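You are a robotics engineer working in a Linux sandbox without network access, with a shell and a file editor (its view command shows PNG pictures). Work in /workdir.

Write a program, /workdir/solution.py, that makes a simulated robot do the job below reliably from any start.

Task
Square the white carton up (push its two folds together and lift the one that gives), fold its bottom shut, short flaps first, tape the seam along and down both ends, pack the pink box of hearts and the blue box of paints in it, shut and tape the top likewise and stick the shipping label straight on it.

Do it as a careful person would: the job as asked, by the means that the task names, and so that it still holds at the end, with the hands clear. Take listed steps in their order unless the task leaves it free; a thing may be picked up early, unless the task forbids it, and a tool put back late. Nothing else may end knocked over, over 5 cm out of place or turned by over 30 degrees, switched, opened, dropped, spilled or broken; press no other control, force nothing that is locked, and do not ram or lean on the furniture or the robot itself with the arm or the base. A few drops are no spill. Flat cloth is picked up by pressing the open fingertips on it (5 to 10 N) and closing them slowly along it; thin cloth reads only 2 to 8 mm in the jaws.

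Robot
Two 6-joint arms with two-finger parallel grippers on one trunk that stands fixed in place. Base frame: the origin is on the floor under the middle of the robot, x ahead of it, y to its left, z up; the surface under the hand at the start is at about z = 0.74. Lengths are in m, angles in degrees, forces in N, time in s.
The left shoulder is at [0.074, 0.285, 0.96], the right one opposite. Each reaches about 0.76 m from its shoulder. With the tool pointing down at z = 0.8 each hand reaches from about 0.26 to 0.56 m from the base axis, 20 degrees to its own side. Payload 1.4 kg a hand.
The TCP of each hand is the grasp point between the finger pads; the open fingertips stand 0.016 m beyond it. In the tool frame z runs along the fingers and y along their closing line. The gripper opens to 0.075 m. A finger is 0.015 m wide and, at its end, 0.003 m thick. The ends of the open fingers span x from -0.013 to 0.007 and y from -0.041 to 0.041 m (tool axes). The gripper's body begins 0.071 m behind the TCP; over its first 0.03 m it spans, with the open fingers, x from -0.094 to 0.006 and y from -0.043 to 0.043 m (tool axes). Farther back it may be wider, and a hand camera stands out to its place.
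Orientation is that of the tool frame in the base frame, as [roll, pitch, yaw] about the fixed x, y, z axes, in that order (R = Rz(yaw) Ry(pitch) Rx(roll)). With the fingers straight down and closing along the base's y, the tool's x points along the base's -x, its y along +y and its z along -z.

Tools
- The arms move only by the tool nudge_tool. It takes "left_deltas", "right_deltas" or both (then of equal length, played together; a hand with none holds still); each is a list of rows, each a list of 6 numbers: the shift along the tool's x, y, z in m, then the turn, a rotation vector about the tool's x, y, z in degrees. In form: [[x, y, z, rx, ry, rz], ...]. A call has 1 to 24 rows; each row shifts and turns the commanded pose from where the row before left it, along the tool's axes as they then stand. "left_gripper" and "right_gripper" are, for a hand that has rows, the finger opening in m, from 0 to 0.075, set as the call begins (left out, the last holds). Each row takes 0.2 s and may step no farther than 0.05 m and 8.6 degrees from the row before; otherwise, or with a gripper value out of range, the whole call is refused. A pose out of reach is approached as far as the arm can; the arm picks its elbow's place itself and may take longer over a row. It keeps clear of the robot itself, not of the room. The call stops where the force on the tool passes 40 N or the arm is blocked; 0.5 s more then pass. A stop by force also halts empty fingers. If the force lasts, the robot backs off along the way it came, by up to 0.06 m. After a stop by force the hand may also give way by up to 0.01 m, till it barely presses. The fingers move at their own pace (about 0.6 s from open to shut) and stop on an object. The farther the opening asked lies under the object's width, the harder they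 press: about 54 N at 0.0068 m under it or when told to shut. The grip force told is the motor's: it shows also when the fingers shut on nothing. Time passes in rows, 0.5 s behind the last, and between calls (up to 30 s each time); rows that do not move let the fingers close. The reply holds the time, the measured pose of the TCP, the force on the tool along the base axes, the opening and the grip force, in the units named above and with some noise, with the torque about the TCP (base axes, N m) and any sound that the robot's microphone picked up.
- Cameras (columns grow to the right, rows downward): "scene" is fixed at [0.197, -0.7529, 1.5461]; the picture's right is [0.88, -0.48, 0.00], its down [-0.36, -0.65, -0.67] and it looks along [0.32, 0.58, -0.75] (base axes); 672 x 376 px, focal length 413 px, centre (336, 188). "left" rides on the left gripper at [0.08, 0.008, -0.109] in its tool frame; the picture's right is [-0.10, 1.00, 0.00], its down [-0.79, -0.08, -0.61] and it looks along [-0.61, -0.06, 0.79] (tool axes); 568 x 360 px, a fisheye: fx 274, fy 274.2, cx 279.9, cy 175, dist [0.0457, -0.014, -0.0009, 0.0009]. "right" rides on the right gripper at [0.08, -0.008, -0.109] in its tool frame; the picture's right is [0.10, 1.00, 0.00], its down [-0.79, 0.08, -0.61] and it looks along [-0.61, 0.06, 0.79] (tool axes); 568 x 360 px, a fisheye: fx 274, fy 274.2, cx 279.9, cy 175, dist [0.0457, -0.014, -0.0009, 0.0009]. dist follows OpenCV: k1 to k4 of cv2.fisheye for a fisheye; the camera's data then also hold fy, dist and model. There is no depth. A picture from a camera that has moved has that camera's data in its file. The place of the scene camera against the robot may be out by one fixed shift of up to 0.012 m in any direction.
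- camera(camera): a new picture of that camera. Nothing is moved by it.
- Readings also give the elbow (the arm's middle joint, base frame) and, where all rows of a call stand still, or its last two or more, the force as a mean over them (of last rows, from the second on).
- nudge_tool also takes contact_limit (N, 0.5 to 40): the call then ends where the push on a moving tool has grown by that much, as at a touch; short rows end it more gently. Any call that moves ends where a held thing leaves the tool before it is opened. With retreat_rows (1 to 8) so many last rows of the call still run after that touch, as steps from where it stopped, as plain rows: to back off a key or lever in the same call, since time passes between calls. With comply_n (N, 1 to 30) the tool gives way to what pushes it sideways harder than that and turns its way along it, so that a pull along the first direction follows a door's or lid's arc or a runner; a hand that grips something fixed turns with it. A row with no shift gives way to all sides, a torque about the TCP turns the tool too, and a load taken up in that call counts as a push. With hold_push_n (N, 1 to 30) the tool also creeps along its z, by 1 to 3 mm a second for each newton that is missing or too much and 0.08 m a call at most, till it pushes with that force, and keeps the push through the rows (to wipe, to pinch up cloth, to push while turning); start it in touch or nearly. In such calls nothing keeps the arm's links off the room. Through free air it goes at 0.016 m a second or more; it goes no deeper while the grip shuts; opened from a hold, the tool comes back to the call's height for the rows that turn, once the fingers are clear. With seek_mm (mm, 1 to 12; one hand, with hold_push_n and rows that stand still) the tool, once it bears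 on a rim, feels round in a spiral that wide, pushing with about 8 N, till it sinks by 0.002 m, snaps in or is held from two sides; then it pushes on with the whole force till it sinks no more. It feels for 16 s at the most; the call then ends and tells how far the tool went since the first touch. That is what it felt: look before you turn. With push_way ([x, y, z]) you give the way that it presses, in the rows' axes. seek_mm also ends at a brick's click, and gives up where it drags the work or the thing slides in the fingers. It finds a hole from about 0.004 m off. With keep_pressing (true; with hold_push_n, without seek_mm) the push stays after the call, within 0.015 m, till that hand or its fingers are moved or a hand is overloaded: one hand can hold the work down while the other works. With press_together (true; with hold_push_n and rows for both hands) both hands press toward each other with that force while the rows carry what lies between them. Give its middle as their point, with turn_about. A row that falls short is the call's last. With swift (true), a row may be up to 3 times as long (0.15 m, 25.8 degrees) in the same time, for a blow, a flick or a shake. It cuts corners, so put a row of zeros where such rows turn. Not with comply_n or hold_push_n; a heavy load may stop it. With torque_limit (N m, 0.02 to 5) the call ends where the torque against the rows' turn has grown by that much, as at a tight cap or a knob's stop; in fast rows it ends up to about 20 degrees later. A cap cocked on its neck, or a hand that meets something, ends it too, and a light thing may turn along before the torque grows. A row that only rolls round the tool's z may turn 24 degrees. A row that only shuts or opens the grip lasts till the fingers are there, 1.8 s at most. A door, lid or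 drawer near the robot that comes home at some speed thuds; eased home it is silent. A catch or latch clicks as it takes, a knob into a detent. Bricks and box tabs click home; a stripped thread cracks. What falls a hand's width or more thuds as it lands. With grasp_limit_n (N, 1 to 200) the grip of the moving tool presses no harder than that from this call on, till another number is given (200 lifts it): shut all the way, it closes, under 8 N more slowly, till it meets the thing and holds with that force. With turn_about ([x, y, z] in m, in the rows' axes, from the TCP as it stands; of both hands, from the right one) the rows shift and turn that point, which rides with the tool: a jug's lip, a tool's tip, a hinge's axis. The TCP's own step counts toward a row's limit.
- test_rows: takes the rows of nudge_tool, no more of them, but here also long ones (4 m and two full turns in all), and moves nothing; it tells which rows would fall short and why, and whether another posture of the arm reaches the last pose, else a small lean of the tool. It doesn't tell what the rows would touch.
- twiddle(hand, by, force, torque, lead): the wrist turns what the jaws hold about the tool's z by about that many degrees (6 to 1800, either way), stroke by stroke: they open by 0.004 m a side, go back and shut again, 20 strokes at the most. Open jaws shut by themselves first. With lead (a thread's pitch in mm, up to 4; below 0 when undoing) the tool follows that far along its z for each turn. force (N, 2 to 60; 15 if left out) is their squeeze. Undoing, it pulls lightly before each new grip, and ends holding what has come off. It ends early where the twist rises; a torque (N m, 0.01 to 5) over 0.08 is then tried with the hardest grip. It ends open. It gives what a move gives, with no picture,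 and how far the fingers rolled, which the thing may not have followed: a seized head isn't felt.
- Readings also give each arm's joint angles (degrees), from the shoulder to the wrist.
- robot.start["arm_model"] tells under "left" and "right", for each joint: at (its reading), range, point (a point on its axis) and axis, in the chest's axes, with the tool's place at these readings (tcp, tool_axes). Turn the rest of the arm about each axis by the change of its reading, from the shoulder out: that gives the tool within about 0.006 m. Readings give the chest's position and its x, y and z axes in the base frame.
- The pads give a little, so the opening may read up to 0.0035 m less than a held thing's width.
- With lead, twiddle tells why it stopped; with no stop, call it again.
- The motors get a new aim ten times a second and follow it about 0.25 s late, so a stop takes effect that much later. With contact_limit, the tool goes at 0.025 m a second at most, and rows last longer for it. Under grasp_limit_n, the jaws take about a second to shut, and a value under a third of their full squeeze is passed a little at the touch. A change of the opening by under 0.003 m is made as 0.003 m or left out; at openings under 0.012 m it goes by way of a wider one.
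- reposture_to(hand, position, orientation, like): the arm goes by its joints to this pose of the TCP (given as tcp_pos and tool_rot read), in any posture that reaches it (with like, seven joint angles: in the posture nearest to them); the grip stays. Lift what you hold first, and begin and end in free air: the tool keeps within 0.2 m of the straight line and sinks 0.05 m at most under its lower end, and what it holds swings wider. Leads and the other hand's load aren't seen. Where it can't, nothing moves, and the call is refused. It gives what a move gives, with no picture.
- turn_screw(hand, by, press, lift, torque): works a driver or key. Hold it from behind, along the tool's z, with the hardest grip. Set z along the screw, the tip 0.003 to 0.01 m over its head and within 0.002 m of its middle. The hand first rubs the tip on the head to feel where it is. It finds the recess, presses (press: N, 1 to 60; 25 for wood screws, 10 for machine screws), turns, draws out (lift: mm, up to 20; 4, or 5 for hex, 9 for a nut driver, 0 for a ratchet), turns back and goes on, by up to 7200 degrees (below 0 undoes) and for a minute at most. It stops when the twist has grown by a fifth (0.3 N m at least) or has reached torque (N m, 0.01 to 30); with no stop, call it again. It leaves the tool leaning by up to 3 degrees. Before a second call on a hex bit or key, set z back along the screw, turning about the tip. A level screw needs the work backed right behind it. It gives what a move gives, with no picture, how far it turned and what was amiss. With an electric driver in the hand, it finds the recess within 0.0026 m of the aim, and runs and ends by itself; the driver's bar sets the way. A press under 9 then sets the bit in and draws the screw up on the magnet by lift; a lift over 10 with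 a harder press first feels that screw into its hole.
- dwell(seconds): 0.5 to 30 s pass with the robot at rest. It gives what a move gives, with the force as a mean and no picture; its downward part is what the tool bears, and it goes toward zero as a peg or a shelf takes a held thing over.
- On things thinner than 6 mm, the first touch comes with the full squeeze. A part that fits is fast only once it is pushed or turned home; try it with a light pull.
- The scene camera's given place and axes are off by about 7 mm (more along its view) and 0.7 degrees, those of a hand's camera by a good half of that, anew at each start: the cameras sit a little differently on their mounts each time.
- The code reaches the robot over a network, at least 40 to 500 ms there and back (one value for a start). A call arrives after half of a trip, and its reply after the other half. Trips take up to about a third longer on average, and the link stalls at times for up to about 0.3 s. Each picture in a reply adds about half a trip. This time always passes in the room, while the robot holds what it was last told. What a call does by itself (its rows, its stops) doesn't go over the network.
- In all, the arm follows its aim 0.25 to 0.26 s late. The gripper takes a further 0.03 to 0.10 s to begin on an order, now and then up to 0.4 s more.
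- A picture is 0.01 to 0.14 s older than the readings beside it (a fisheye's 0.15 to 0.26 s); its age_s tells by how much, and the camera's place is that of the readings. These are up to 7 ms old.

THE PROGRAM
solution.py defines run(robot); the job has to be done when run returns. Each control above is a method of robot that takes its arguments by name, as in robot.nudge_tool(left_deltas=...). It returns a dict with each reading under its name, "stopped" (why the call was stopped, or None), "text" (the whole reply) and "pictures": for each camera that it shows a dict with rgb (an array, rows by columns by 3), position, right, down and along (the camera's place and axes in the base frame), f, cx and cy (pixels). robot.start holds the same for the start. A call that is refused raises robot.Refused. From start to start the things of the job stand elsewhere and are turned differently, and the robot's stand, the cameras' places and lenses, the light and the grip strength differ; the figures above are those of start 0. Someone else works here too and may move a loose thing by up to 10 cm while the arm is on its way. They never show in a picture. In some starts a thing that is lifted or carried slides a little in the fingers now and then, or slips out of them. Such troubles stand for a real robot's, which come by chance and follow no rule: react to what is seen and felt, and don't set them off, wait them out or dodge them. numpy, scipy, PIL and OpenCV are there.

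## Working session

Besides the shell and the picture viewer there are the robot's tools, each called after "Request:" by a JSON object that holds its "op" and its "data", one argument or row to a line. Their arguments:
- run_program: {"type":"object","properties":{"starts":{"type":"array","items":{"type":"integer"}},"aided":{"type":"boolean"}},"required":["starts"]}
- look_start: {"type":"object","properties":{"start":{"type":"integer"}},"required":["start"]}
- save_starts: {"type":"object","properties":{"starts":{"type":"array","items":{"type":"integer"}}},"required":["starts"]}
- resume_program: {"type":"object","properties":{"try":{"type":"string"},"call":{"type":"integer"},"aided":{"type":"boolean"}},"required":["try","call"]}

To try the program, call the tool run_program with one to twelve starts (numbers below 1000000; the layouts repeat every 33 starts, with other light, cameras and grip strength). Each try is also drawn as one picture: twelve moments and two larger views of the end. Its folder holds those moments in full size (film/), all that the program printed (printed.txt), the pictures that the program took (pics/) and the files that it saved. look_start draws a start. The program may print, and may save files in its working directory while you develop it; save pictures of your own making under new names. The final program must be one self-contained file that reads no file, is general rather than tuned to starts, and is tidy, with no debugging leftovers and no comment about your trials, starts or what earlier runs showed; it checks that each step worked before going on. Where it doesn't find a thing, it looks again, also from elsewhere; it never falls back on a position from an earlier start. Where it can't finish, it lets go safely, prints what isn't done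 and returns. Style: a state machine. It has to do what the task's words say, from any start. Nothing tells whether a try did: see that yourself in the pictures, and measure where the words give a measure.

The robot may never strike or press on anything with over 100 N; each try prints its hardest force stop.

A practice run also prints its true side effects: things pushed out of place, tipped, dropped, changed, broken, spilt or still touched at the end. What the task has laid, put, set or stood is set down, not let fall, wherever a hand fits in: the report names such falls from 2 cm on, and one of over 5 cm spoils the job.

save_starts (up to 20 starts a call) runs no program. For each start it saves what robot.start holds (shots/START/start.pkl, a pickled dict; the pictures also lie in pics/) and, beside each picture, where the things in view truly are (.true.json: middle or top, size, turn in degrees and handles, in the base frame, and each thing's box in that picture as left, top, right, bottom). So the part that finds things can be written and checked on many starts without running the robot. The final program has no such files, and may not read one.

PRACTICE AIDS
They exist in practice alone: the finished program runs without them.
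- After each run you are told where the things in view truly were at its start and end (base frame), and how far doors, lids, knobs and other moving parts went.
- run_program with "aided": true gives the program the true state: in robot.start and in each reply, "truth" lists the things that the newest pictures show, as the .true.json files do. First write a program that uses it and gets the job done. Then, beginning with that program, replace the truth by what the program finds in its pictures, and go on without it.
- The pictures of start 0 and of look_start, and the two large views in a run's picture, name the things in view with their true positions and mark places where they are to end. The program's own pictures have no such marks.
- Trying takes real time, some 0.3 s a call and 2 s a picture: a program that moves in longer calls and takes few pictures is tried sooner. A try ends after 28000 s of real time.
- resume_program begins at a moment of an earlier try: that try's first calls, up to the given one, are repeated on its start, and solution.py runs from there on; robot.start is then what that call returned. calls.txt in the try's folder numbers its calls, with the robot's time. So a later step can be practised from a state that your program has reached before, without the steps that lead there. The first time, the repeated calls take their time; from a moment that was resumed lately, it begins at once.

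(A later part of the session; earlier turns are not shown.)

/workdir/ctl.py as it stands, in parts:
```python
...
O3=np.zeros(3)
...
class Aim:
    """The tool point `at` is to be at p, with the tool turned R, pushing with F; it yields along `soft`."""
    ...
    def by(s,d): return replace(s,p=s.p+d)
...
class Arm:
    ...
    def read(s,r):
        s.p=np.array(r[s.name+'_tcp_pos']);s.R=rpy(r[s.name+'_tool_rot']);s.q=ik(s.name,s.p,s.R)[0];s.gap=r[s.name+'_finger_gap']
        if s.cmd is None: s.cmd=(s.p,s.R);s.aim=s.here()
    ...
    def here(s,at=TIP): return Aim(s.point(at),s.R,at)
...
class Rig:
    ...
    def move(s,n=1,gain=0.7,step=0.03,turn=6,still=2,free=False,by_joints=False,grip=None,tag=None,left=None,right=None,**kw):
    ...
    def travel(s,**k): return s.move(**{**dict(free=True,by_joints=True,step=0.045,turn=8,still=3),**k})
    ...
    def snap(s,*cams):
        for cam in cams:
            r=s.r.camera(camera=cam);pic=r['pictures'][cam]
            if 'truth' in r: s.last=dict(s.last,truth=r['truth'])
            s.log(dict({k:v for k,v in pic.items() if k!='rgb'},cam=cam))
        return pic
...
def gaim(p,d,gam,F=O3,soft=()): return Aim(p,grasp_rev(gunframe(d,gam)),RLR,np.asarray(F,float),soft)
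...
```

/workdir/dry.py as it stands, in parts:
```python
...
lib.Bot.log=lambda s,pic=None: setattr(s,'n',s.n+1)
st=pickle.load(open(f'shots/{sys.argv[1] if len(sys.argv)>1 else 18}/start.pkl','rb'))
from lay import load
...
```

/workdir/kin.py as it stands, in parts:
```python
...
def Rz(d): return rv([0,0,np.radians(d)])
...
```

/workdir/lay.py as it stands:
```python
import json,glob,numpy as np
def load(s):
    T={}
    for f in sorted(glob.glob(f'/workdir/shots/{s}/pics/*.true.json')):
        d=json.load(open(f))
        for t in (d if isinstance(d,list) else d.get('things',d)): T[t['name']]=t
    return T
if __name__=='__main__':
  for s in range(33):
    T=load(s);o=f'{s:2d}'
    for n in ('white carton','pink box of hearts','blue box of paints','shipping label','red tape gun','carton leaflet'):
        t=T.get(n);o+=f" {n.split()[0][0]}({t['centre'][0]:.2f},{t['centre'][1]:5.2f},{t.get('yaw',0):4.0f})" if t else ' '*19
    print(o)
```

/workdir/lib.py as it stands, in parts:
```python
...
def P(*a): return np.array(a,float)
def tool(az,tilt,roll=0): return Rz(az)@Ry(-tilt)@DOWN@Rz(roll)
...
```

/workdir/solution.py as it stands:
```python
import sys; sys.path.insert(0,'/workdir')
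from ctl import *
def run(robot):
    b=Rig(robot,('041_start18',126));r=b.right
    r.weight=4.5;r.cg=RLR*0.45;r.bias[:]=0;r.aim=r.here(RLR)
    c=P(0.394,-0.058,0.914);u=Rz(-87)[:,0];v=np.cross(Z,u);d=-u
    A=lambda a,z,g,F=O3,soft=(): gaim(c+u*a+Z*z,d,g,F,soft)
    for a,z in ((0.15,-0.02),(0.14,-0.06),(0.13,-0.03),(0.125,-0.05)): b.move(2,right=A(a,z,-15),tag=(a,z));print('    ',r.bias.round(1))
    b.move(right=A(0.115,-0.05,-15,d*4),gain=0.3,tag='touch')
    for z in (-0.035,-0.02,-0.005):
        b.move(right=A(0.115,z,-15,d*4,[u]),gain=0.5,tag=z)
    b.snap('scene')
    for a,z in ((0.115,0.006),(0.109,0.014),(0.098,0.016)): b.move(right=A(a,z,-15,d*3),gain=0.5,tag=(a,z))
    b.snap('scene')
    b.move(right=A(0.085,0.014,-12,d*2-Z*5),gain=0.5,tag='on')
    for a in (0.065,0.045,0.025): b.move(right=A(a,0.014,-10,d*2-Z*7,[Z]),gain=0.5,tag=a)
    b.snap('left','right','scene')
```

```bash
cd /workdir && cat lib.py exp.py && cat geo.py && cat lp pr mont.py
```

```text
import numpy as np, cv2, pickle, json, os
from kin import *
np.set_printoptions(precision=4,suppress=True,linewidth=200)
KP=np.array([80,80,80,10,10,10.]);Z=np.array([0,0,1.])
def P(*a): return np.array(a,float)
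def tool(az,tilt,roll=0): return Rz(az)@Ry(-tilt)@DOWN@Rz(roll)
TIP=P(-0.003,0,0.016)
def tip(p,R,at=TIP): return (np.asarray(p,float)-R@at,R)
def truth(r): return {t['name']:t for t in r.get('truth',[])}
def brief(r):
    T=truth(r);o=[]
    for n,t in T.items():
        if 'now' in t:
            w=n.split()
            if len(w)>4 and abs(t['now'])<1.5: continue
            if len(w)==4 and w[2]!='back': continue
            o.append(w[2][0].upper()+(w[3][0] if len(w)>4 else 'W')+'=%.0f'%t['now'])
    s=' '.join(sorted(o,key=lambda a:(a[1],a[0])))
    for n in ('white carton',):
        if n in T: t=T[n];s+=f" |{t['centre']} y{t['yaw']:.0f} t{t['tilt']}"
    return s
def loaded(h,pose,F,at=TIP):
    "the command under which the tool stands at pose and pushes with F at the tool point `at`"
    q,m=ik(h,*pose);F=np.asarray(F,float)
    W=np.r_[F,np.cross(pose[1]@np.asarray(at,float),F)]
    return fk(h,q+np.degrees(jac(h,q).T@W/KP))
def wrench(b,h,at=TIP):
    "force that the tool exerts at a point, from the joints' deflection"
    q=b.q(h);tau=KP*np.radians(ik(h,*b.cmd[h])[0]-q);J=jac(h,q);r=b.pose(h)[1]@np.asarray(at,float)
    Jp=J[:3]+np.cross(J[3:].T,r).T;w=1/np.array([0.4,1.5,1.2,0.15,0.1,0.1])
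    return np.linalg.lstsq(Jp.T*w[:,None],tau*w,rcond=None)[0]
class Bot:
    def __init__(s,robot,resume=None):
        s.r=robot; s.last=robot.start; s.n=0; s.mem={}
        if resume:
            f=open(f'/workdir/runs/{resume[0]}/log.pkl','rb');s.n=resume[1]
            while True:
                e=pickle.load(f)
                if e['n']==s.n: break
            s.cmd=e['cmd'];s.last=e['last'];s.mem=e['mem']
        else: s.cmd={h:s.pose(h) for h in SIDE}
    def log(s,pic=None):
        s.n+=1
        with open('log.pkl','ab') as f: pickle.dump(dict(n=s.n,cmd=s.cmd,last={k:v for k,v in s.last.items() if k!='pictures'},mem=s.mem,pic=pic),f)
    def pose(s,h): return np.array(s.last[h+'_tcp_pos']),rpy(s.last[h+'_tool_rot'])
    def tip(s,h,at=TIP): p,R=s.pose(h);return p+R@at
    def force(s,h): return np.array(s.last[h+'_contact_force'])
    def q(s,h): return np.array(s.last[h+'_joint angles'])[[0,1,3,4,5,6]]
    def rows(s,h,way,n):
        p,R=s.cmd[h];out=[]
        for (p1,R1),k in zip(way,n):
            p0,Ra=p,R;w=logR(Ra.T@R1)
            for i in range(1,k+1):
                pn=p0+(np.asarray(p1)-p0)*i/k;Rn=Ra@rv(w*i/k)
                out.append((list(R.T@(pn-p))+list(np.degrees(logR(R.T@Rn))),pn,Rn));p,R=pn,Rn
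        return out
    def go(s,left=None,right=None,step=0.04,turn=8,grip=None,still=2,tag=None,**kw):
        W={h:(w if isinstance(w,list) else [w]) for h,w in (('left',left),('right',right)) if w is not None}
        m=len(next(iter(W.values())));n=[1]*m
        for h,way in W.items():
            p,R=s.cmd[h]
            for i,(p1,R1) in enumerate(way):
                n[i]=max(n[i],int(np.ceil(np.linalg.norm(p1-p)/step)),int(np.ceil(np.degrees(np.linalg.norm(logR(R.T@R1)))/turn)));p,R=np.asarray(p1),R1
        RW={h:s.rows(h,way,n) for h,way in W.items()}
        for h in RW:
            RW[h]+= [([0]*6,)+RW[h][-1][1:]]*still
            q,mm=min((ik(h,r[1],r[2]) for r in RW[h]),key=lambda a:a[1])
            if mm<0: raise RuntimeError(f'!! reach {h} {mm:.1f} {q.round()} {tag}')
        N=sum(n)+still
        for a in range(0,N,24):
            args={h+'_deltas':[[float(x) for x in r[0]] for r in RW[h][a:a+24]] for h in RW}
            if grip:
                for h,g in grip.items(): args[h+'_gripper']=g
            s.last=s.r.nudge_tool(**args,**kw)
            for h in RW: s.cmd[h]=RW[h][a:a+24][-1][1:]
            odd=[l for l in s.last['text'].split('\n') if not l.startswith(('left_','right_','time_s','chest','left joints','right joints','stops so'))]
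            if odd: print('   >>',odd)
            if s.last['stopped']:
                for h in RW: s.cmd[h]=s.pose(h)
            s.log()
            if s.last['stopped']: break
        if tag is not None: s.rep(tag,W)
        return s.last['stopped']
    def grip(s,tag=None,**g):
        kw={k:g.pop(k) for k in list(g) if k not in SIDE}
        s.go(**{h:s.cmd[h] for h in g},grip=g,still=0,tag=tag,**kw)
        return [s.last[h+'_finger_gap'] for h in g]
    def rep(s,tag,hands=SIDE):
        print(f"#{s.n} {tag}",' '.join(f"{h[0]}{s.tip(h).round(3)} F{wrench(s,h).round(1)}" for h in hands),brief(s.last))
    def fix(s,left=None,right=None,n=2,tag=None,**kw):
        A={h:a for h,a in (('left',left),('right',right)) if a is not None}
        for i in range(n):
            W={}
            for h,(p,R) in A.items():
                pm,Rm=s.pose(h);pc,Rc=s.cmd[h]
                W[h]=(pc+(p-pm),R@Rm.T@Rc)
            s.go(**W,tag=tag if i==n-1 else None,**kw)
    def dwell(s,t,tag=None):
        s.last=s.r.dwell(seconds=t);s.log()
        if tag: s.rep(tag)
    def snap(s,*cams):
        for cam in cams:
            r=s.r.camera(camera=cam)
            pic=r['pictures'][cam]
            if 'truth' in r: s.last=dict(s.last,truth=r['truth'])
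            s.log(dict({k:v for k,v in pic.items() if k!='rgb'},cam=cam))
        return pic
CAP=np.array([3,4.5,4,14,12,10.])
class Aim:
    "a tool point `at` is to be at p with the tool turned R; it pushes with F and yields along `soft`"
    def __init__(s,p,R,at=TIP,F=(0,0,0),soft=(),W=0,cg=TIP): s.W=W;s.cg=cg;s.p=np.asarray(p,float);s.R=R;s.at=np.asarray(at,float);s.F=np.asarray(F,float);s.soft=soft
    def q(s,b,h):
        p=s.p.copy()
        for n in s.soft: p+=n*((b.tip(h,s.at)-p)@n)
        return ik(h,p-s.R@s.at,s.R)[0]
    def ff(s,h,q): return np.degrees(jac(h,q).T@np.r_[s.F+s.W*Z,np.cross(s.R@s.at,s.F)+np.cross(s.R@s.cg,s.W*Z)]/KP)
def servo(b,n=1,gain=0.8,tag=None,reset=(),step=0.02,**A):
    B=b.mem.setdefault('bias',{})
    for h in reset: B[h]=np.zeros(6)
    kw={k:A.pop(k) for k in list(A) if k not in SIDE}
    for i in range(n):
        W={}
        for h,a in A.items():
            q=a.q(b,h);W[h]=fk(h,q+a.ff(h,q)+B.setdefault(h,np.zeros(6)))
        st=b.go(**W,step=step,still=1,**kw)
        for h,a in A.items():
            B[h]=np.clip(B[h]+gain*(a.q(b,h)-ik(h,*b.pose(h))[0]),-CAP,CAP)
        if st: break
    if tag is not None:
        b.rep(tag,A)
        print('     err',' '.join(f"{h[0]}{((b.tip(h,a.at)-a.p)*1000).round()} {np.degrees(np.linalg.norm(logR(a.R.T@b.pose(h)[1]))):.0f}d" for h,a in A.items()))
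    return st
from lib import *
def mkvb(c,yaw,g=0.045):
    u=Rz(yaw)[:,0]
    def vb(th,Ft=4,Fr=5,back=0):
        t=np.radians(th);tau=np.radians(min(45,90-th/2))
        bb=g*np.sin(tau)/np.sin(t);a=g*np.cos(tau)+bb*np.cos(t)
        C=P(0.102+0.14*np.cos(t),0.004+0.14*np.sin(t))
        m=C+(P(-a,0)-bb*P(np.cos(t),np.sin(t)))/2
        R=tool(yaw+180,np.degrees(tau),90)
        F=Ft*(-np.sin(t)*u+np.cos(t)*Z)-Fr*(np.cos(t)*u+np.sin(t)*Z)
        return loaded('right',tip(c+u*m[0]+Z*m[1]-back*R[:,2],R),F)
    return vb
def cpose(b):
    t=truth(b.last)['white carton'];return P(t['centre'][0],t['centre'][1],0.74),t['yaw']
def theta(b):
    T=truth(b.last)
    return 180-T['white carton back wall']['now'] if 'white carton back wall' in T else T['white carton left wall']['now']
def square(b,c,yaw):
    u=Rz(yaw)[:,0]
    RL=tool(yaw,38,-90);RR=tool(yaw+180,20)
    L=lambda du,z: tip(c+u*du+Z*z,RL)
    Rr=lambda du,z: tip(c+u*du+Z*z,RR)
    b.go(left=L(-0.125,0.06),right=Rr(0.26,0.08),grip={'left':0.0,'right':0.06})
    b.go(left=L(-0.115,0.0),right=Rr(0.258,0.003),still=3,step=0.02,tag='down')
    for F in (3,10,22):
        b.go(left=loaded('left',L(-0.115,0.0),u*max(0,F-2)-Z*8),right=loaded('right',Rr(0.235,0.0),-u*F-Z*1),step=0.01,tag=F)
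    for z in (0.01,0.02,0.03,0.04,0.05,0.06):
        b.go(right=loaded('right',Rr(0.235,z),-u*F),step=0.01,tag=z)
        if theta(b)>8: break
    for a,F in ((25,16),(40,10),(55,5),(70,3),(85,2)):
        r=0.125;s,cs=np.sin(np.radians(a)),np.cos(np.radians(a))
        b.go(left=loaded('left',L(-0.12,0.0),-Z*8),right=loaded('right',Rr(0.085+r*cs+0.015,r*s),-(u*cs+Z*s)*F),step=0.01,tag=a)
    return L,Rr
def grasp_rev(G,al):
    a=np.radians(al);gx,gz=G[:,0],G[:,2]
    return frame(-gz*np.cos(a)+gx*np.sin(a),x=gx*np.cos(a)+gz*np.sin(a))
def gunframe(d,gam):
    g=np.radians(gam);gx=-Z*np.cos(g)-d*np.sin(g);gy=-d*np.cos(g)+Z*np.sin(g)
    return np.column_stack([gx,gy,np.cross(gx,gy)])
def jway(b,h,*poses,n=8):
    q0=ik(h,*b.cmd[h])[0];out=[]
    for p in poses:
        q1=ik(h,*p)[0] if isinstance(p,tuple) else np.asarray(p,float)
        out+=[fk(h,q0+(q1-q0)*i/n) for i in range(1,n+1)];q0=q1
    return out
def gun(b):
    t=truth(b.last).get('red tape gun');return t and (t['centre'],t['yaw'],t['tilt'],t.get('handles'))
RLR=grasp_rev(np.eye(3),20).T@P(0.219,-0.029,0)
CG=RLR*0.45
def gunat(p,d,gam,F=P(0,0,0),W=5.5):
    G=gunframe(d,gam);R=grasp_rev(G,20);pose=(p-R@RLR,R)
    q,m=ik('right',*pose)
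    Wr=np.r_[F+W*Z,np.cross(R@RLR,F)+np.cross(R@CG,W*Z)]
    return fk('right',q+np.degrees(jac('right',q).T@Wr/KP))
def roller(b):
    p,R=b.pose('right');return p+R@RLR
def arc(h,d,a,r,R,F=0,hand=None):
    a=np.radians(a);pose=tip(h+r*(np.sin(a)*d+np.cos(a)*Z),R)
    return loaded(hand,pose,F*(np.cos(a)*d-np.sin(a)*Z)) if F else pose
SH={'left':P(0.06,0.3,0.96),'right':P(0.06,-0.3,0.96)}
def radial(h,p,tilt,roll=0,daz=0):
    d=np.asarray(p)-SH[h];return tool(np.degrees(np.arctan2(d[1],d[0]))+daz,tilt,roll)
def cframe(b,end='bottom'):
    "centre of the rim, unit vector along the seam (left wall -> right wall), across (front -> back)"
    T=truth(b.last);g={k:T.get(f'white carton {k} {end} flap') for k in ('front','back','left','right')}
    pv={k:P(*t['pivot']) for k,t in g.items() if t}
    if 'front' in pv and 'back' in pv: c=(pv['front']+pv['back'])/2
    else: c=(pv['left']+pv['right'])/2+0.004*Z
    u=unit(P(*(g['back'] or g['front'])['axis'])*[1,1,0])
    if u[0]<0: u=-u
    return c,u,np.cross(Z,u)
def foldpair(b,c,e,half,path,tilt=32,off=P(0,0,0),tag='f'):
    "left hand works on the flap at c+e*half, right hand on the opposite one"
    H={'left':(c+e*half+off,-e),'right':(c-e*half-off,e)}
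    R={h:radial(h,H[h][0],tilt) for h in H}
    at=lambda h,i,z: tip(H[h][0]+H[h][1]*i+Z*z,R[h])
    b.go(**{h:jway(b,h,at(h,-0.04,0.10),at(h,-0.035,0.05),n=5) for h in H},grip={h:0.0 for h in H},tag=tag+'pre')
    b.fix(**{h:at(h,-0.03,0.05) for h in H},n=1,tag=tag+'fix')
    for i,z in path:
        b.go(**{h:at(h,i,z) for h in H},step=0.015,tag=(tag,i,z))
    return at
DRY=bool(os.environ.get('DRY'))
def azim(v): return np.degrees(np.arctan2(v[1],v[0]))
def push(b,h,hinge,d,R,a0=-30,a1=118,r=0.05,tag='p',F=3):
    b.go(**{h:jway(b,h,arc(hinge,d,min(a0,-20),0.10,R),n=5)+[arc(hinge,d,a0,0.058,R)]},grip={h:0.0})
    b.fix(**{h:arc(hinge,d,a0,0.056,R)},n=1,tag=tag+'pre')
    for A in np.array_split(np.arange(a0+10,a1+1,10),4):
        b.go(**{h:[arc(hinge,d,a,r,R,F if a>15 else 0,h) for a in A]},step=0.015,tag=(tag,A[-1]))
    b.go(**{h:[arc(hinge,d,a,r,R) for a in (90,60,30)]+[arc(hinge,d,10,0.10,R)]},tag=tag+'rel')
def stop(b,h,hinge,d,R,out=0.012,gap=0.0,tag='stop'):
    b.go(**{h:jway(b,h,tip(hinge-d*0.05+Z*0.10,R),n=5)+[tip(hinge-d*0.04-Z*0.012,R)]},grip={h:gap})
    b.fix(**{h:tip(hinge-d*out-Z*0.015,R)},n=2,tag=tag)
def track(b,h,poses,at=TIP,cap=0.04,gain=0.8,tag=None,other=None,off=None):
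    "follow poses with integral action on the measured tip"
    off=np.zeros(3) if off is None else off
    for k,f in enumerate(poses):
        p,R=f() if callable(f) else f
        b.go(**{h:(p+off,R)},step=0.015,still=1)
        p,R=f() if callable(f) else f
        off=off+gain*(p+R@at-b.tip(h,at));off*=min(1,cap/max(1e-6,np.linalg.norm(off)))
        if tag: b.rep((tag,k,off.round(3).tolist()))
    return off
OTHER={'left':'right','right':'left'}
def padpush(b,h,hinge,d,R,a1,gap=0.06,r=0.05,F=6.5,Fh=2.5,tag='p',approach=True):
    AT=TIP+P(0,np.sign(-d@R[:,1])*gap/2,0);o=OTHER[h]
    def at(a,r,F=0):
        a=np.radians(a);pose=tip(hinge+r*(np.sin(a)*d+np.cos(a)*Z),R,AT)
        return loaded(h,pose,F*(np.cos(a)*d-np.sin(a)*Z),AT)
    pre=tip(hinge-d*0.025+Z*0.053,R,AT)
    if approach: b.go(**{h:jway(b,h,(pre[0]+Z*0.05,R),n=5)+[pre]},grip={h:gap})
    else: b.go(**{h:pre},grip={h:gap})
    b.fix(**{h:pre},n=1,tag=tag+'pre')
    hold=b.cmd[o];base=b.pose(o)
    def hp(a):
        p,Rr=loaded(o,base,-d*Fh*np.clip(min(a/15,np.cos(np.radians(a))*1.2),0,1))
        return hold[0]+p-base[0],Rr@base[1].T@hold[1]
    for A in np.array_split(np.linspace(0,a1,int(a1/9)),4):
        b.go(**{h:[at(a,r+0.003*(a<20),F*min(1,0.3+a/30)) for a in A],o:[hp(a) for a in A]},step=0.015,tag=(tag,round(A[-1])))
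        print('      i,z',((b.tip(h,AT)-hinge)@d).round(3),(b.tip(h,AT)-hinge)[2].round(3))
    p=b.tip(h,AT)
    b.go(**{h:[tip(p+Z*0.02,R,AT),tip(p*[1,1,0]+Z*(hinge[2]+0.06),R,AT)],o:[hold,hold]},tag=tag+'rel')
def pinchflap(b,h,p,R,tag='pinch'):
    b.go(**{h:jway(b,h,tip(p+Z*0.07,R),n=5)+[tip(p,R)]},grip={h:0.06})
    b.fix(**{h:tip(p,R)},n=1)
    b.grip(**{h:0.0});b.go(**{h:(b.cmd[h][0]-Z*0.012,b.cmd[h][1])},tag=tag)
def pad(R,d,gap): return TIP+P(0,np.sign(-d@R[:,1])*gap/2,0)
def rollaim(c,u,e,s,lam,tilt,g,ins=0.04,ip=0.016,z=0,F=0):
    "e: end (-1 near, +1 far); s: side (-1 front, +1 back); the inner finger's straight edge lies on the end wall"
    v=np.cross(Z,u);R0=tool(azim(-e*u),tilt);R=rv(u*s*np.radians(lam))@R0
    sy=np.sign(-s*v@R0[:,1]);d=ins/np.sin(np.radians(tilt))
    at=P(0.007,sy*g/2,0.016-d);th=np.interp(d,[0,0.03,0.068],[0.003,0.007,0.019])
    return Aim(c+e*u*0.1+s*v*(0.071-ip)+Z*(z-0.002+th*np.sin(np.radians(lam))),R,at,-Z*F)
def poseof(a): return tip(a.p,a.R,a.at)
def rollaim2(c,u,e,s,lam,tilt,g,ins=0.04,ip=0.014,z=0,F=0,yaw=0):
    "as rollaim, but rolling about the fingers' own axis"
    v=np.cross(Z,u);R0=tool(azim(-e*u)+yaw*e*s,tilt);R=rv(R0[:,2]*-e*s*np.radians(lam))@R0
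    sy=np.sign(-s*v@R0[:,1]);d=ins/np.sin(np.radians(tilt))
    at=P(0.007,sy*g/2,0.016-d);th=np.interp(d,[0,0.03,0.068],[0.003,0.007,0.019])
    return Aim(c+e*u*0.1+s*v*(0.071-ip)+Z*(z-0.002+th*np.sin(np.radians(lam))),R,at,-Z*F)
def gaim(p,d,gam,F=(0,0,0),soft=()): return Aim(p,grasp_rev(gunframe(d,gam),20),RLR,F,soft,W=4.5,cg=CG)
def takegun(b):
    G=Rz(21);H=P(0.373,-0.513,0.769);R=grasp_rev(G,20);H=H+0.01*G[:,0]
    b.go(right=jway(b,'right',(H+Z*0.1,R)),grip={'right':0.06})
    servo(b,2,right=Aim(H+Z*0.04,R,P(0,0,0)),reset=['right'])
    servo(b,2,right=Aim(H-Z*0.002,R,P(0,0,0)))
    print(b.grip(right=0.0,grasp_limit_n=200),b.pose('right')[0],gun(b))
    servo(b,1,right=Aim(H+Z*0.1,R,P(0,0,0),W=4.5,cg=CG),reset=['right'])
def grep(b,tag,c,u):
    p=roller(b)-c;v=np.cross(Z,u);G=b.pose('right')[1]@grasp_rev(np.eye(3),20).T
    q=b.q('right');tau=KP*np.radians(ik('right',*b.cmd['right'])[0]-q);J=jac('right',q);R=b.pose('right')[1]
    tau=tau-J.T@np.r_[4.5*Z,np.cross(R@CG,4.5*Z)]
    Jp=J[:3]+np.cross(J[3:].T,R@RLR).T;w=1/np.array([0.4,1.5,1.2,0.15,0.1,0.1])
    F=np.linalg.lstsq(Jp.T*w[:,None],tau*w,rcond=None)[0]
    print(f"#{b.n} {tag} rol u{p@u*1e3:.0f} v{p@v*1e3:.0f} z{p[2]*1e3:.0f} g{np.degrees(np.arctan2(G[:,0]@u,-G[2,0])):.0f} F u{F@u:.1f} v{F@v:.1f} z{F[2]:.1f}",brief(b.last))
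from lib import *
def cloud(g):
    o={}
    for s in (1,-1):
        pts=[]
        for z in np.linspace(0.016,-0.062,27):
            th=np.interp(-z,[-0.016,0.014,0.052,0.062],[0.003,0.007,0.019,0.019]);x0=np.interp(-z,[-0.016,0.052,0.062],[-0.008,-0.008-0.068*0.754,-0.094])
            for x in np.linspace(0.007,x0,max(4,int((0.007-x0)/0.003))):
                for y in (0,th/2,th): pts.append((x,s*(g/2+y),z))
        o['f%+d'%s]=np.array(pts)
    o['body']=np.array([(x,y,z) for x in np.linspace(-0.094,0.006,30) for y in np.linspace(-0.043,0.043,25) for z in (-0.071,-0.086,-0.101)])
    o['wrist']=np.array([(-0.044+0.032*np.cos(a),0.032*np.sin(a),z) for a in np.linspace(0,6.28,40) for z in np.linspace(-0.1,-0.2,25)])
    o['cam']=np.array([(0.087+x,y,-0.118+z) for x in (-.014,0,.014) for y in (-.02,0,.02) for z in (-.014,0,.014)]+[(x,0,-0.12) for x in np.linspace(0,0.08,20)])
    return o
def panels(Fb=0,Bb=0,Lb=0,Rb=0,ls=0.066):
    "origin: rim centre at the long hinges; axes u, v, z -> name: (corner, edge1, edge2)"
    U,V=P(1,0,0),P(0,1,0);r=np.radians;o={}
    for n,s,a in (('F',-1,Fb),('B',1,Bb)):
        o[n+'f']=(P(-0.1,s*0.071,0),U*0.2,0.07*(Z*np.cos(r(a))-s*V*np.sin(r(a))));o[n+'w']=(P(-0.1,s*0.071,0),U*0.2,-Z*0.1)
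    for n,s,a in (('L',-1,Lb),('R',1,Rb)):
        o[n+'f']=(P(s*0.101,-0.066,-0.004),V*0.132,ls*(Z*np.cos(r(a))-s*U*np.sin(r(a))));o[n+'w']=(P(s*0.101,-0.071,-0.004),V*0.142,-Z*0.096)
    return o
def dist(pts,pan):
    c,a,b=pan;la,lb=np.linalg.norm(a),np.linalg.norm(b);A=np.array([a/la,b/lb,np.cross(a/la,b/lb)])
    q=np.abs((pts-c-a/2-b/2)@A.T)-[la/2,lb/2,0.00175]
    return (np.linalg.norm(np.maximum(q,0),axis=1)+np.minimum(q.max(1),0)).min()
def clear(pose,g,lim=0.012,**ang):
    "pose in the carton frame"
    C={k:p@pose[1].T+pose[0] for k,p in cloud(g).items()}
    return ' '.join(f'{k}-{n}={d*1000:.0f}' for k,p in C.items() for n,pan in panels(**ang).items() if (d:=dist(p,pan))<lim)
#!/bin/bash
# montage of the last $1 pictures of the last run
d=$(ls runs | tail -1); n=$1; shift; python3 mont.py $(ls runs/$d/pics/*.png | tail -$n) "$@"
#!/bin/bash
# printed text of the last run (or run $3), lines $1..$2
d=${3:-$(ls runs | tail -1)}; sed -n "${1:-1},${2:-999}p" runs/$d/printed.txt | sed 's/  */ /g; s/np.int64//g; s/hand out of reach, approached as far as the arm can//' | cut -c1-200
import sys,cv2,numpy as np,glob,os
def mont(files,out,cols=2,scale=1.0,rot=False,crop=None):
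    ims=[]
    for f in files:
        im=cv2.imread(f)
        if crop: im=im[crop[1]:crop[3],crop[0]:crop[2]]
        if rot and 'scene' not in f: im=im[::-1,::-1].copy()
        im=cv2.resize(im,None,fx=scale,fy=scale,interpolation=cv2.INTER_CUBIC if scale>1 else cv2.INTER_AREA)
        cv2.putText(im,os.path.basename(f)[:-4],(4,14),0,0.5,(0,255,255),1)
        ims.append(im)
    H=max(i.shape[0] for i in ims);W=max(i.shape[1] for i in ims)
    ims=[cv2.copyMakeBorder(i,0,H-i.shape[0],0,W-i.shape[1],0) for i in ims]
    while len(ims)%cols: ims.append(np.zeros_like(ims[0]))
    cv2.imwrite(out,np.vstack([np.hstack(ims[i:i+cols]) for i in range(0,len(ims),cols)]))
if __name__=='__main__':
    import argparse
    a=argparse.ArgumentParser();a.add_argument('f',nargs='+');a.add_argument('-c',type=int,default=2);a.add_argument('-s',type=float,default=1);a.add_argument('-r',action='store_true');a.add_argument('-o',default='/workdir/v/m.png');a.add_argument('-k',default=None)
    a=a.parse_args();mont(a.f,a.o,a.c,a.s,a.r,[int(x) for x in a.k.split(',')] if a.k else None)
```

```bash
cd /workdir && python3 - <<'E'
s=open('dry.py').read()
s=s.replace("st=pickle.load","""import ctl
rinit=ctl.Rig.__init__
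def rinit2(s,robot,*a,**k):
    rinit(s,robot,*a,**k);robot.last=dict(s.last);robot.pose={h:x.cmd for h,x in s.arms.items()}
ctl.Rig.__init__=rinit2
ctl.Rig.log=lambda s,pic=None: setattr(s,'n',s.n+1)
st=pickle.load""")
open('dry.py','w').write(s)
E
python3 dry.py
```

```text
dry ok
```

Request:
{"op": "resume_program", "data": {
  "try": "041_start18",
  "call": 126,
  "aided": true
}}

```text
start 18: the program ran to its end; ended at 267 s after 24 calls; force stops 0; side effects: ro carton back bottom is still touched; ro carton front bottom is still touched; ro gun is still touched; picture: runs/043_start18/film.png
truly, at the start (base frame, m): white carton middle [0.378, -0.111, 0.742], turned -94.0 degrees; pink box of hearts middle [0.339, 0.121, 0.76], turned 117.0 degrees; white carton inside top [0.334, -0.108, 0.813], turned -94.0 degrees; blue box of paints middle [0.488, 0.243, 0.757], turned -82.0 degrees; shipping label middle [0.629, 0.124, 0.815], turned -79.0 degrees; white carton front bottom flap middle [0.292, -0.105, 0.742], turned to 0.0 degrees (shut 90.0, open 0.0); white carton left bottom flap middle [0.298, -0.076, 0.748], turned to 0.0 degrees (shut 90.0, open 0.0); white carton back bottom flap middle [0.283, -0.245, 0.751], turned to 0.0 degrees (shut 90.0, open 0.0); white carton left wall middle [0.38, -0.081, 0.748], turned to 2.0 degrees (shut 90.0, open 0.0); white carton back wall middle [0.37, -0.25, 0.751], turned to 178.0 degrees (shut 90.0, open 0.0); white carton right bottom flap middle [0.285, -0.275, 0.744], turned to -0.0 degrees (shut 90.0, open 0.0); white carton right wall middle [0.368, -0.281, 0.744], turned to 2.0 degrees (shut 90.0, open 0.0); white carton left top flap middle [0.463, -0.086, 0.748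], turned to 0.0 degrees (shut 90.0, open 0.0); white carton front top flap middle [0.465, -0.116, 0.742], turned to 0.0 degrees (shut 90.0, open 0.0); white carton back top flap middle [0.456, -0.256, 0.751], turned to 0.0 degrees (shut 90.0, open 0.0); red tape gun middle [0.455, -0.464, 0.769], turned 21.0 degrees
truly, at the end (base frame, m): white carton middle [0.322, -0.06, 0.861], turned -87.0 degrees; pink box of hearts middle [0.339, 0.122, 0.76], turned 117.0 degrees; white carton inside top [0.394, -0.056, 0.906], turned -87.0 degrees; blue box of paints middle [0.488, 0.243, 0.757], turned -82.0 degrees; shipping label middle [0.63, 0.124, 0.815], turned -79.0 degrees; white carton left bottom flap middle [0.389, 0.008, 0.908], turned to 90.0 degrees (shut 90.0, open 0.0); white carton left wall middle [0.388, 0.044, 0.861], turned to 88.2 degrees (shut 90.0, open 0.0); white carton front bottom flap middle [0.358, -0.058, 0.912], turned to 90.3 degrees (shut 90.0, open 0.0); white carton back bottom flap middle [0.43, -0.058, 0.912], turned to 90.3 degrees (shut 90.0, open 0.0); red tape gun middle [0.399, -0.158, 1.057], turned 83.0 degrees; white carton back wall middle [0.466, -0.056, 0.861], turned to 91.8 degrees (shut 90.0, open 0.0); white carton right bottom flap middle [0.399, -0.124, 0.908], turned to 90.0 degrees (shut 90.0, open 0.0); white carton left top flap middle [0.388, 0.043, 0.779], turned to 1.1 degrees (shut 90.0, open 0.0); white carton front top flap middle [0.323, -0.06, 0.775], turned to 1.2 degrees (shut 90.0, open 0.0); white carton back top flap middle [0.466, -0.056, 0.775], turned to 0.6 degrees (shut 90.0, open 0.0); white carton right wall middle [0.4, -0.159, 0.861], turned to 88.2 degrees (shut 90.0, open 0.0)
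truly, parts that move: white carton front bottom flap turns from 90 (shut) to 0 (open) degrees: 0 at the start, 0 to 90.3 on the way, 90.3 at the end; white carton left bottom flap turns from 90 (shut) to 0 (open) degrees: 0 at the start, 0 to 90 on the way, 90 at the end; white carton back bottom flap turns from 90 (shut) to 0 (open) degrees: 0 at the start, 0 to 90.3 on the way, 90.3 at the end; white carton left wall turns from 90 (shut) to 0 (open) degrees: 2 at the start, 2 to 88.2 on the way, 88.2 at the end; white carton back wall turns from 90 (shut) to 0 (open) degrees: 178 at the start, 91.8 to 178 on the way, 91.8 at the end; white carton right bottom flap turns from 90 (shut) to 0 (open) degrees: -0 at the start, -0 to 90 on the way, 90 at the end; white carton right wall turns from 90 (shut) to 0 (open) degrees: 2 at the start, 2 to 88.2 on the way, 88.2 at the end; white carton left top flap turns from 90 (shut) to 0 (open) degrees: 0 at the start, 0 to 1.1 on the way, 1.1 at the end
#128 (0.15, -0.02) r e[1 1 0] 0d F[-2 -1 2] BW=92 Bb=90 Fb=90 Lb=90 Rb=90 |[0.322, -0.06, 0.861] y-87 t90
     [-0.2 -0.1 -0.2  0.7  0.1 -0.7]
#130 (0.14, -0.06) r e[0 1 1] 0d F[0 -1 0] BW=92 Bb=90 Fb=90 Lb=90 Rb=90 |[0.322, -0.06, 0.861] y-87 t90
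     [-0.1 -0.1  0.1  0.2  0.2 -0.8]
#132 (0.13, -0.03) r e[-1 0 -1] 0d F[0 0 0] BW=92 Bb=90 Fb=90 Lb=90 Rb=90 |[0.322, -0.06, 0.861] y-87 t90
     [ 0.   0.1  0.   0.3  0.1 -0.8]
#134 (0.125, -0.05) r e[0 0 0] 0d F[1 0 -1] BW=92 Bb=90 Fb=90 Lb=90 Rb=90 |[0.322, -0.06, 0.861] y-87 t90
     [ 0.2 -0.1  0.5 -0.5  0.2 -0.8]
#135 touch r e[0 -1 0] 0d F[2 5 -3] BW=92 Bb=90 Fb=90 Lb=90 Rb=90 |[0.322, -0.06, 0.861] y-87 t90
   >> ['heard: rip']
#136 -0.035 r e[2 0 -3] 0d F[0 4 -1] BW=92 Bb=90 Fb=90 Lb=90 Rb=90 |[0.322, -0.06, 0.861] y-87 t90
   >> ['heard: rip']
#137 -0.02 r e[3 -1 -1] 1d F[-1 4 0] BW=92 Bb=90 Fb=90 Lb=90 Rb=90 |[0.322, -0.06, 0.861] y-87 t90
   >> ['heard: rip']
#138 -0.005 r e[1 0 -2] 0d F[-2 3 1] BW=92 Bb=90 Fb=90 Lb=90 Rb=90 |[0.322, -0.06, 0.861] y-87 t90
#140 (0.115, 0.006) r e[-5 25 14] 5d F[1 2 -2] BW=92 Bb=90 Fb=90 Lb=90 Rb=90 |[0.322, -0.06, 0.861] y-87 t90
#141 (0.109, 0.014) r e[-8 24 4] 4d F[-1 -1 1] BW=92 Bb=90 Fb=90 Lb=90 Rb=90 |[0.322, -0.06, 0.861] y-87 t90
#142 (0.098, 0.016) r e[-3 13 4] 2d F[-1 -1 1] BW=92 Bb=90 Fb=90 Lb=90 Rb=90 |[0.322, -0.06, 0.861] y-87 t90
   >> ['heard: rip']
#144 on r e[-1 1 2] 1d F[1 0 -7] BW=92 Bb=90 Fb=90 Lb=90 Rb=90 |[0.322, -0.06, 0.861] y-87 t90
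   >> ['heard: rip']
#145 0.065 r e[4 -4 2] 1d F[0 -1 -6] BW=92 Bb=90 Fb=90 Lb=90 Rb=90 |[0.322, -0.06, 0.861] y-87 t90
   >> ['heard: rip']
#146 0.045 r e[7 -6 2] 1d F[-1 0 -6] BW=92 Bb=90 Fb=90 Lb=90 Rb=90 |[0.322, -0.06, 0.861] y-87 t90
   >> ['heard: rip']
#147 0.025 r e[4 -7 2] 1d F[-1 0 -6] BW=92 Bb=90 Fb=90 Lb=90 Rb=90 |[0.322, -0.06, 0.861] y-87 t90
```

```bash
cd /workdir && ./lp 4 -c 2 -s 1.3
```

```text
(no output)
```

View /workdir/v/m.png

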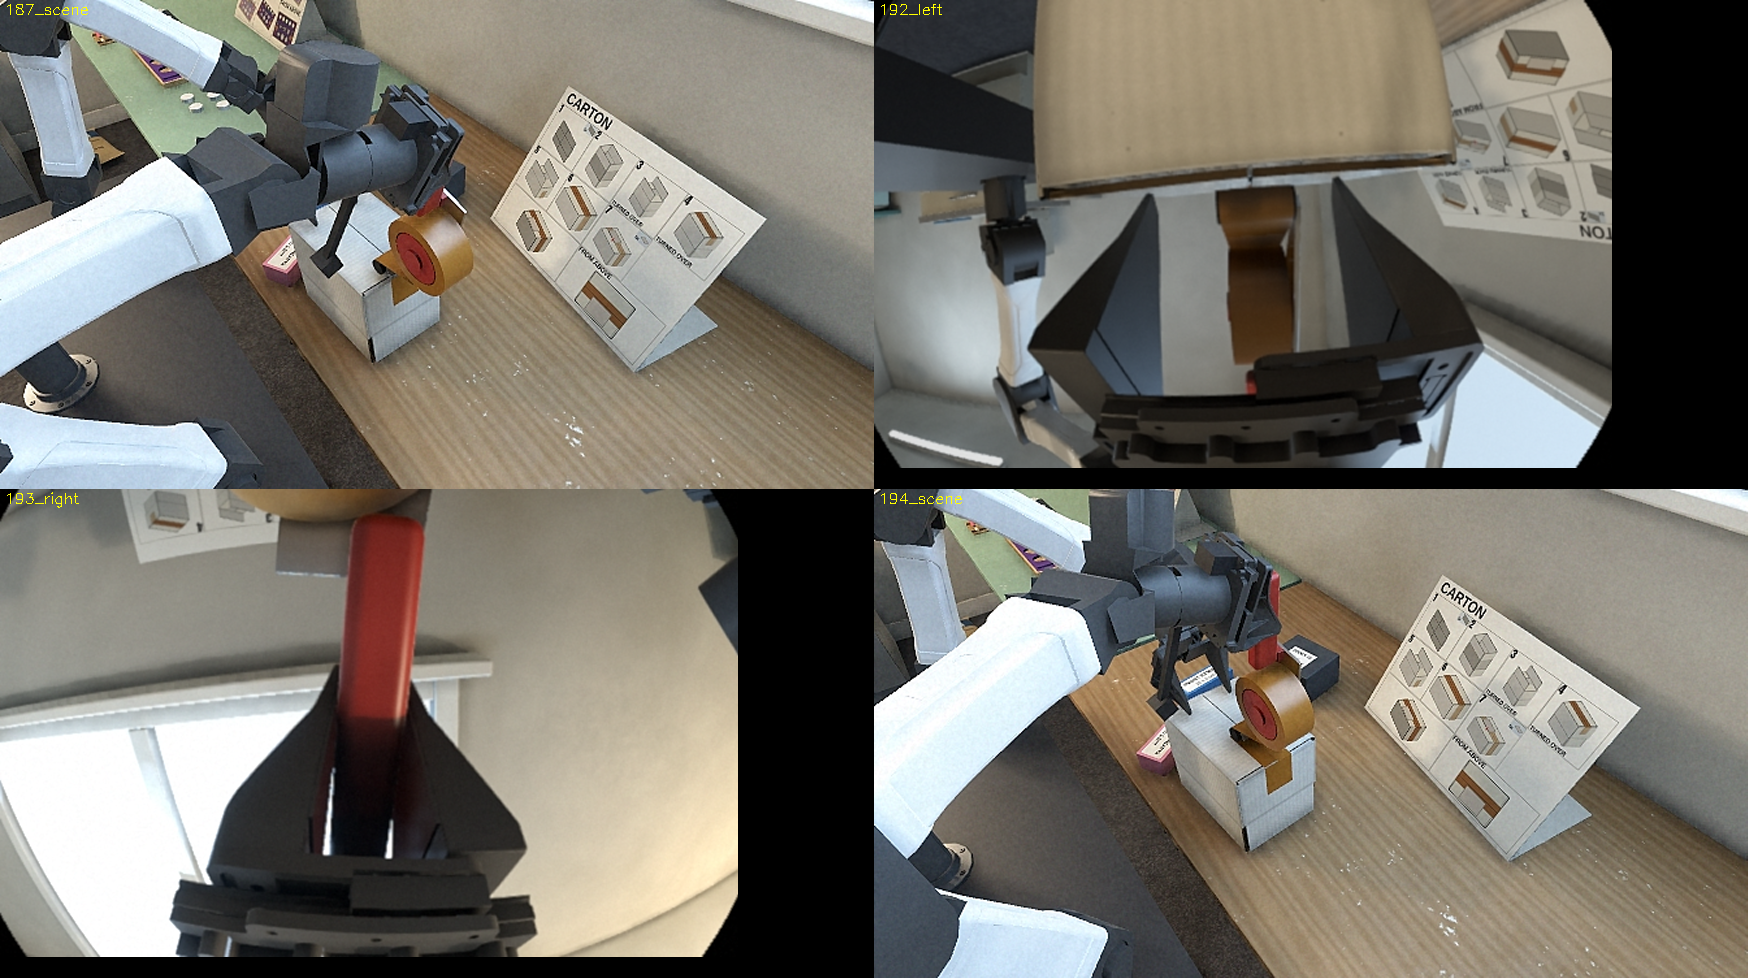

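```bash
cd /workdir
cat > solution.py <<'E'
import sys; sys.path.insert(0,'/workdir')
from ctl import *
def run(robot):
    b=Rig(robot,('043_start18',147));r=b.right;l=b.left
    c=P(0.394,-0.058,0.914);u=Rz(-87)[:,0];v=np.cross(Z,u);d=-u
    A=lambda a,z,g,F=O3,soft=(): gaim(c+u*a+Z*z,d,g,F,soft)
    h=l.here();l.aim=h
    b.move(left=h.by(Z*0.02),free=True,tag='lift')
    b.move(left=h.by(Z*0.03-u*0.14),free=True,tag='away')
    b.snap('scene')
    b.travel(left=Aim(P(0.33,0.32,0.95),tool(-20,30)),tag='away')
    for a in (0.0,-0.03,-0.06,-0.085): b.move(right=A(a,0.014,0,d*2-Z*7,[Z]),gain=0.5,tag=a)
    b.snap('scene')
    for th,g in ((0,10),(30,15),(60,20),(90,20)):
        n=Z*np.cos(np.radians(th))+d*np.sin(np.radians(th));t=d*np.cos(np.radians(th))-Z*np.sin(np.radians(th))
        p=c+d*0.102+n*0.013
        b.move(right=gaim(p,d,g,t*2-n*(5-th/30)),gain=0.3,tag=th)
    b.snap('scene','left')
    for z in (-0.015,-0.03,-0.05): b.move(right=A(-0.115,z,20,-Z*2-d*2),gain=0.4,tag=z)
    b.snap('scene','left')
E
python3 dry.py
```

```text
dry ok
```

Request:
{"op": "resume_program", "data": {
  "try": "043_start18",
  "call": 147,
  "aided": true
}}

```text
start 18: the program ran to its end; ended at 294 s after 20 calls; force stops 0; side effects: ro gun is still touched; picture: runs/044_start18/film.png
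truly, at the start (base frame, m): white carton middle [0.378, -0.111, 0.742], turned -94.0 degrees; pink box of hearts middle [0.339, 0.121, 0.76], turned 117.0 degrees; white carton inside top [0.334, -0.108, 0.813], turned -94.0 degrees; blue box of paints middle [0.488, 0.243, 0.757], turned -82.0 degrees; shipping label middle [0.629, 0.124, 0.815], turned -79.0 degrees; white carton front bottom flap middle [0.292, -0.105, 0.742], turned to 0.0 degrees (shut 90.0, open 0.0); white carton left bottom flap middle [0.298, -0.076, 0.748], turned to 0.0 degrees (shut 90.0, open 0.0); white carton back bottom flap middle [0.283, -0.245, 0.751], turned to 0.0 degrees (shut 90.0, open 0.0); white carton left wall middle [0.38, -0.081, 0.748], turned to 2.0 degrees (shut 90.0, open 0.0); white carton back wall middle [0.37, -0.25, 0.751], turned to 178.0 degrees (shut 90.0, open 0.0); white carton right bottom flap middle [0.285, -0.275, 0.744], turned to -0.0 degrees (shut 90.0, open 0.0); white carton right wall middle [0.368, -0.281, 0.744], turned to 2.0 degrees (shut 90.0, open 0.0); white carton left top flap middle [0.463, -0.086, 0.748], turned to 0.0 degrees (shut 90.0, open 0.0); white carton front top flap middle [0.465, -0.116, 0.742], turned to 0.0 degrees (shut 90.0, open 0.0); white carton back top flap middle [0.456, -0.256, 0.751], turned to 0.0 degrees (shut 90.0, open 0.0); red tape gun middle [0.455, -0.464, 0.769], turned 21.0 degrees
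truly, at the end (base frame, m): white carton middle [0.324, -0.099, 0.861], turned -86.0 degrees; pink box of hearts middle [0.339, 0.122, 0.76], turned 117.0 degrees; white carton inside top [0.395, -0.093, 0.906], turned -86.0 degrees; blue box of paints middle [0.488, 0.243, 0.757], turned -82.0 degrees; shipping label middle [0.63, 0.124, 0.815], turned -79.0 degrees; red tape gun middle [0.385, 0.031, 1.062], turned -85.0 degrees; white carton left bottom flap middle [0.39, -0.029, 0.908], turned to 90.0 degrees (shut 90.0, open 0.0); white carton left wall middle [0.388, 0.006, 0.861], turned to 88.2 degrees (shut 90.0, open 0.0); white carton front bottom flap middle [0.36, -0.096, 0.912], turned to 90.3 degrees (shut 90.0, open 0.0); white carton back bottom flap middle [0.432, -0.094, 0.912], turned to 90.1 degrees (shut 90.0, open 0.0); white carton right bottom flap middle [0.402, -0.161, 0.908], turned to 90.0 degrees (shut 90.0, open 0.0); white carton back wall middle [0.467, -0.092, 0.861], turned to 91.8 degrees (shut 90.0, open 0.0); white carton left top flap middle [0.388, 0.006, 0.779], turned to 1.0 degrees (shut 90.0, open 0.0); white carton right wall middle [0.404, -0.197, 0.861], turned to 88.2 degrees (shut 90.0, open 0.0); white carton front top flap middle [0.323, -0.099, 0.775], turned to -2.0 degrees (shut 90.0, open 0.0); label feeder middle [0.662, 0.13, 0.777], turned -79.0 degrees
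truly, parts that move: white carton front bottom flap turns from 90 (shut) to 0 (open) degrees: 0 at the start, 0 to 90.3 on the way, 90.3 at the end; white carton left bottom flap turns from 90 (shut) to 0 (open) degrees: 0 at the start, 0 to 90 on the way, 90 at the end; white carton back bottom flap turns from 90 (shut) to 0 (open) degrees: 0 at the start, 0 to 90.3 on the way, 90.1 at the end; white carton left wall turns from 90 (shut) to 0 (open) degrees: 2 at the start, 2 to 88.2 on the way, 88.2 at the end; white carton back wall turns from 90 (shut) to 0 (open) degrees: 178 at the start, 91.8 to 178 on the way, 91.8 at the end; white carton right bottom flap turns from 90 (shut) to 0 (open) degrees: -0 at the start, -0 to 90 on the way, 90 at the end; white carton right wall turns from 90 (shut) to 0 (open) degrees: 2 at the start, 2 to 88.2 on the way, 88.2 at the end; white carton left top flap turns from 90 (shut) to 0 (open) degrees: 0 at the start, 0 to 1.1 on the way, 1 at the end
#148 lift l e[1 0 -3] 1d F[0 0 1] BW=92 Bb=90 Fb=90 Lb=90 Rb=90 |[0.322, -0.06, 0.861] y-87 t90
#149 away l e[2 2 1] 1d F[0 -1 0] BW=92 Bb=90 Fb=90 Lb=90 Rb=90 |[0.322, -0.06, 0.861] y-87 t90
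#151 away l e[0 -1 1] 0d F[0 0 0] BW=92 Bb=90 Fb=90 Lb=90 Rb=90 |[0.322, -0.06, 0.861] y-87 t90
   >> ['heard: rip']
#152 0.0 r e[0 12 4] 2d F[0 -1 -6] BW=92 Bb=90 Fb=90 Lb=90 Rb=90 |[0.322, -0.06, 0.861] y-87 t90
   >> ['heard: rip']
#153 -0.03 r e[1 -3 4] 1d F[0 0 -5] BW=92 Bb=90 Fb=90 Lb=90 Rb=90 |[0.322, -0.06, 0.861] y-87 t90
   >> ['heard: rip']
#154 -0.06 r e[1 -1 4] 0d F[0 0 -6] BW=92 Bb=90 Fb=90 Lb=90 Rb=90 |[0.322, -0.06, 0.861] y-87 t90
   >> ['heard: rip']
#155 -0.085 r e[2 2 5] 0d F[-1 0 -5] BW=92 Bb=90 Fb=90 Lb=90 Rb=90 |[0.322, -0.06, 0.861] y-87 t90
#157 0 r e[-1 5 2] 1d F[0 0 -4] BW=92 Bb=90 Fb=90 Lb=90 Rb=90 |[0.322, -0.06, 0.861] y-87 t90
#158 30 r e[-2 -14 3] 2d F[0 -1 -3] BW=92 Bb=90 Fb=90 Lb=90 Rb=90 |[0.321, -0.071, 0.861] y-87 t90
#159 60 r e[-2 -36 7] 5d F[0 -1 0] BW=92 Bb=90 Fb=90 Lb=90 Rb=90 |[0.32, -0.093, 0.861] y-86 t90
#160 90 r e[1 -39 12] 6d F[1 -1 -1] BW=92 Bb=90 Fb=90 Lb=90 Rb=90 Bt=2 |[0.321, -0.094, 0.861] y-85 t90
   >> ['heard: rip']
#163 -0.015 r e[5 -40 22] 6d F[2 -1 -5] BW=92 Bb=90 Fb=90 Lb=90 Rb=90 |[0.323, -0.099, 0.861] y-86 t90
#164 -0.03 r e[11 -39 37] 6d F[2 -1 -9] BW=92 Bb=90 Fb=90 Lb=90 Rb=90 |[0.323, -0.099, 0.861] y-86 t90
#165 -0.05 r e[21 -35 54] 8d F[3 -1 -16] BW=92 Bb=90 Fb=90 Lb=90 Rb=90 Ft=-2 |[0.324, -0.099, 0.861] y-86 t90
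```

```bash
cd /workdir && ./lp 6 -c 3 -s 0.95
```

```text
(no output)
```

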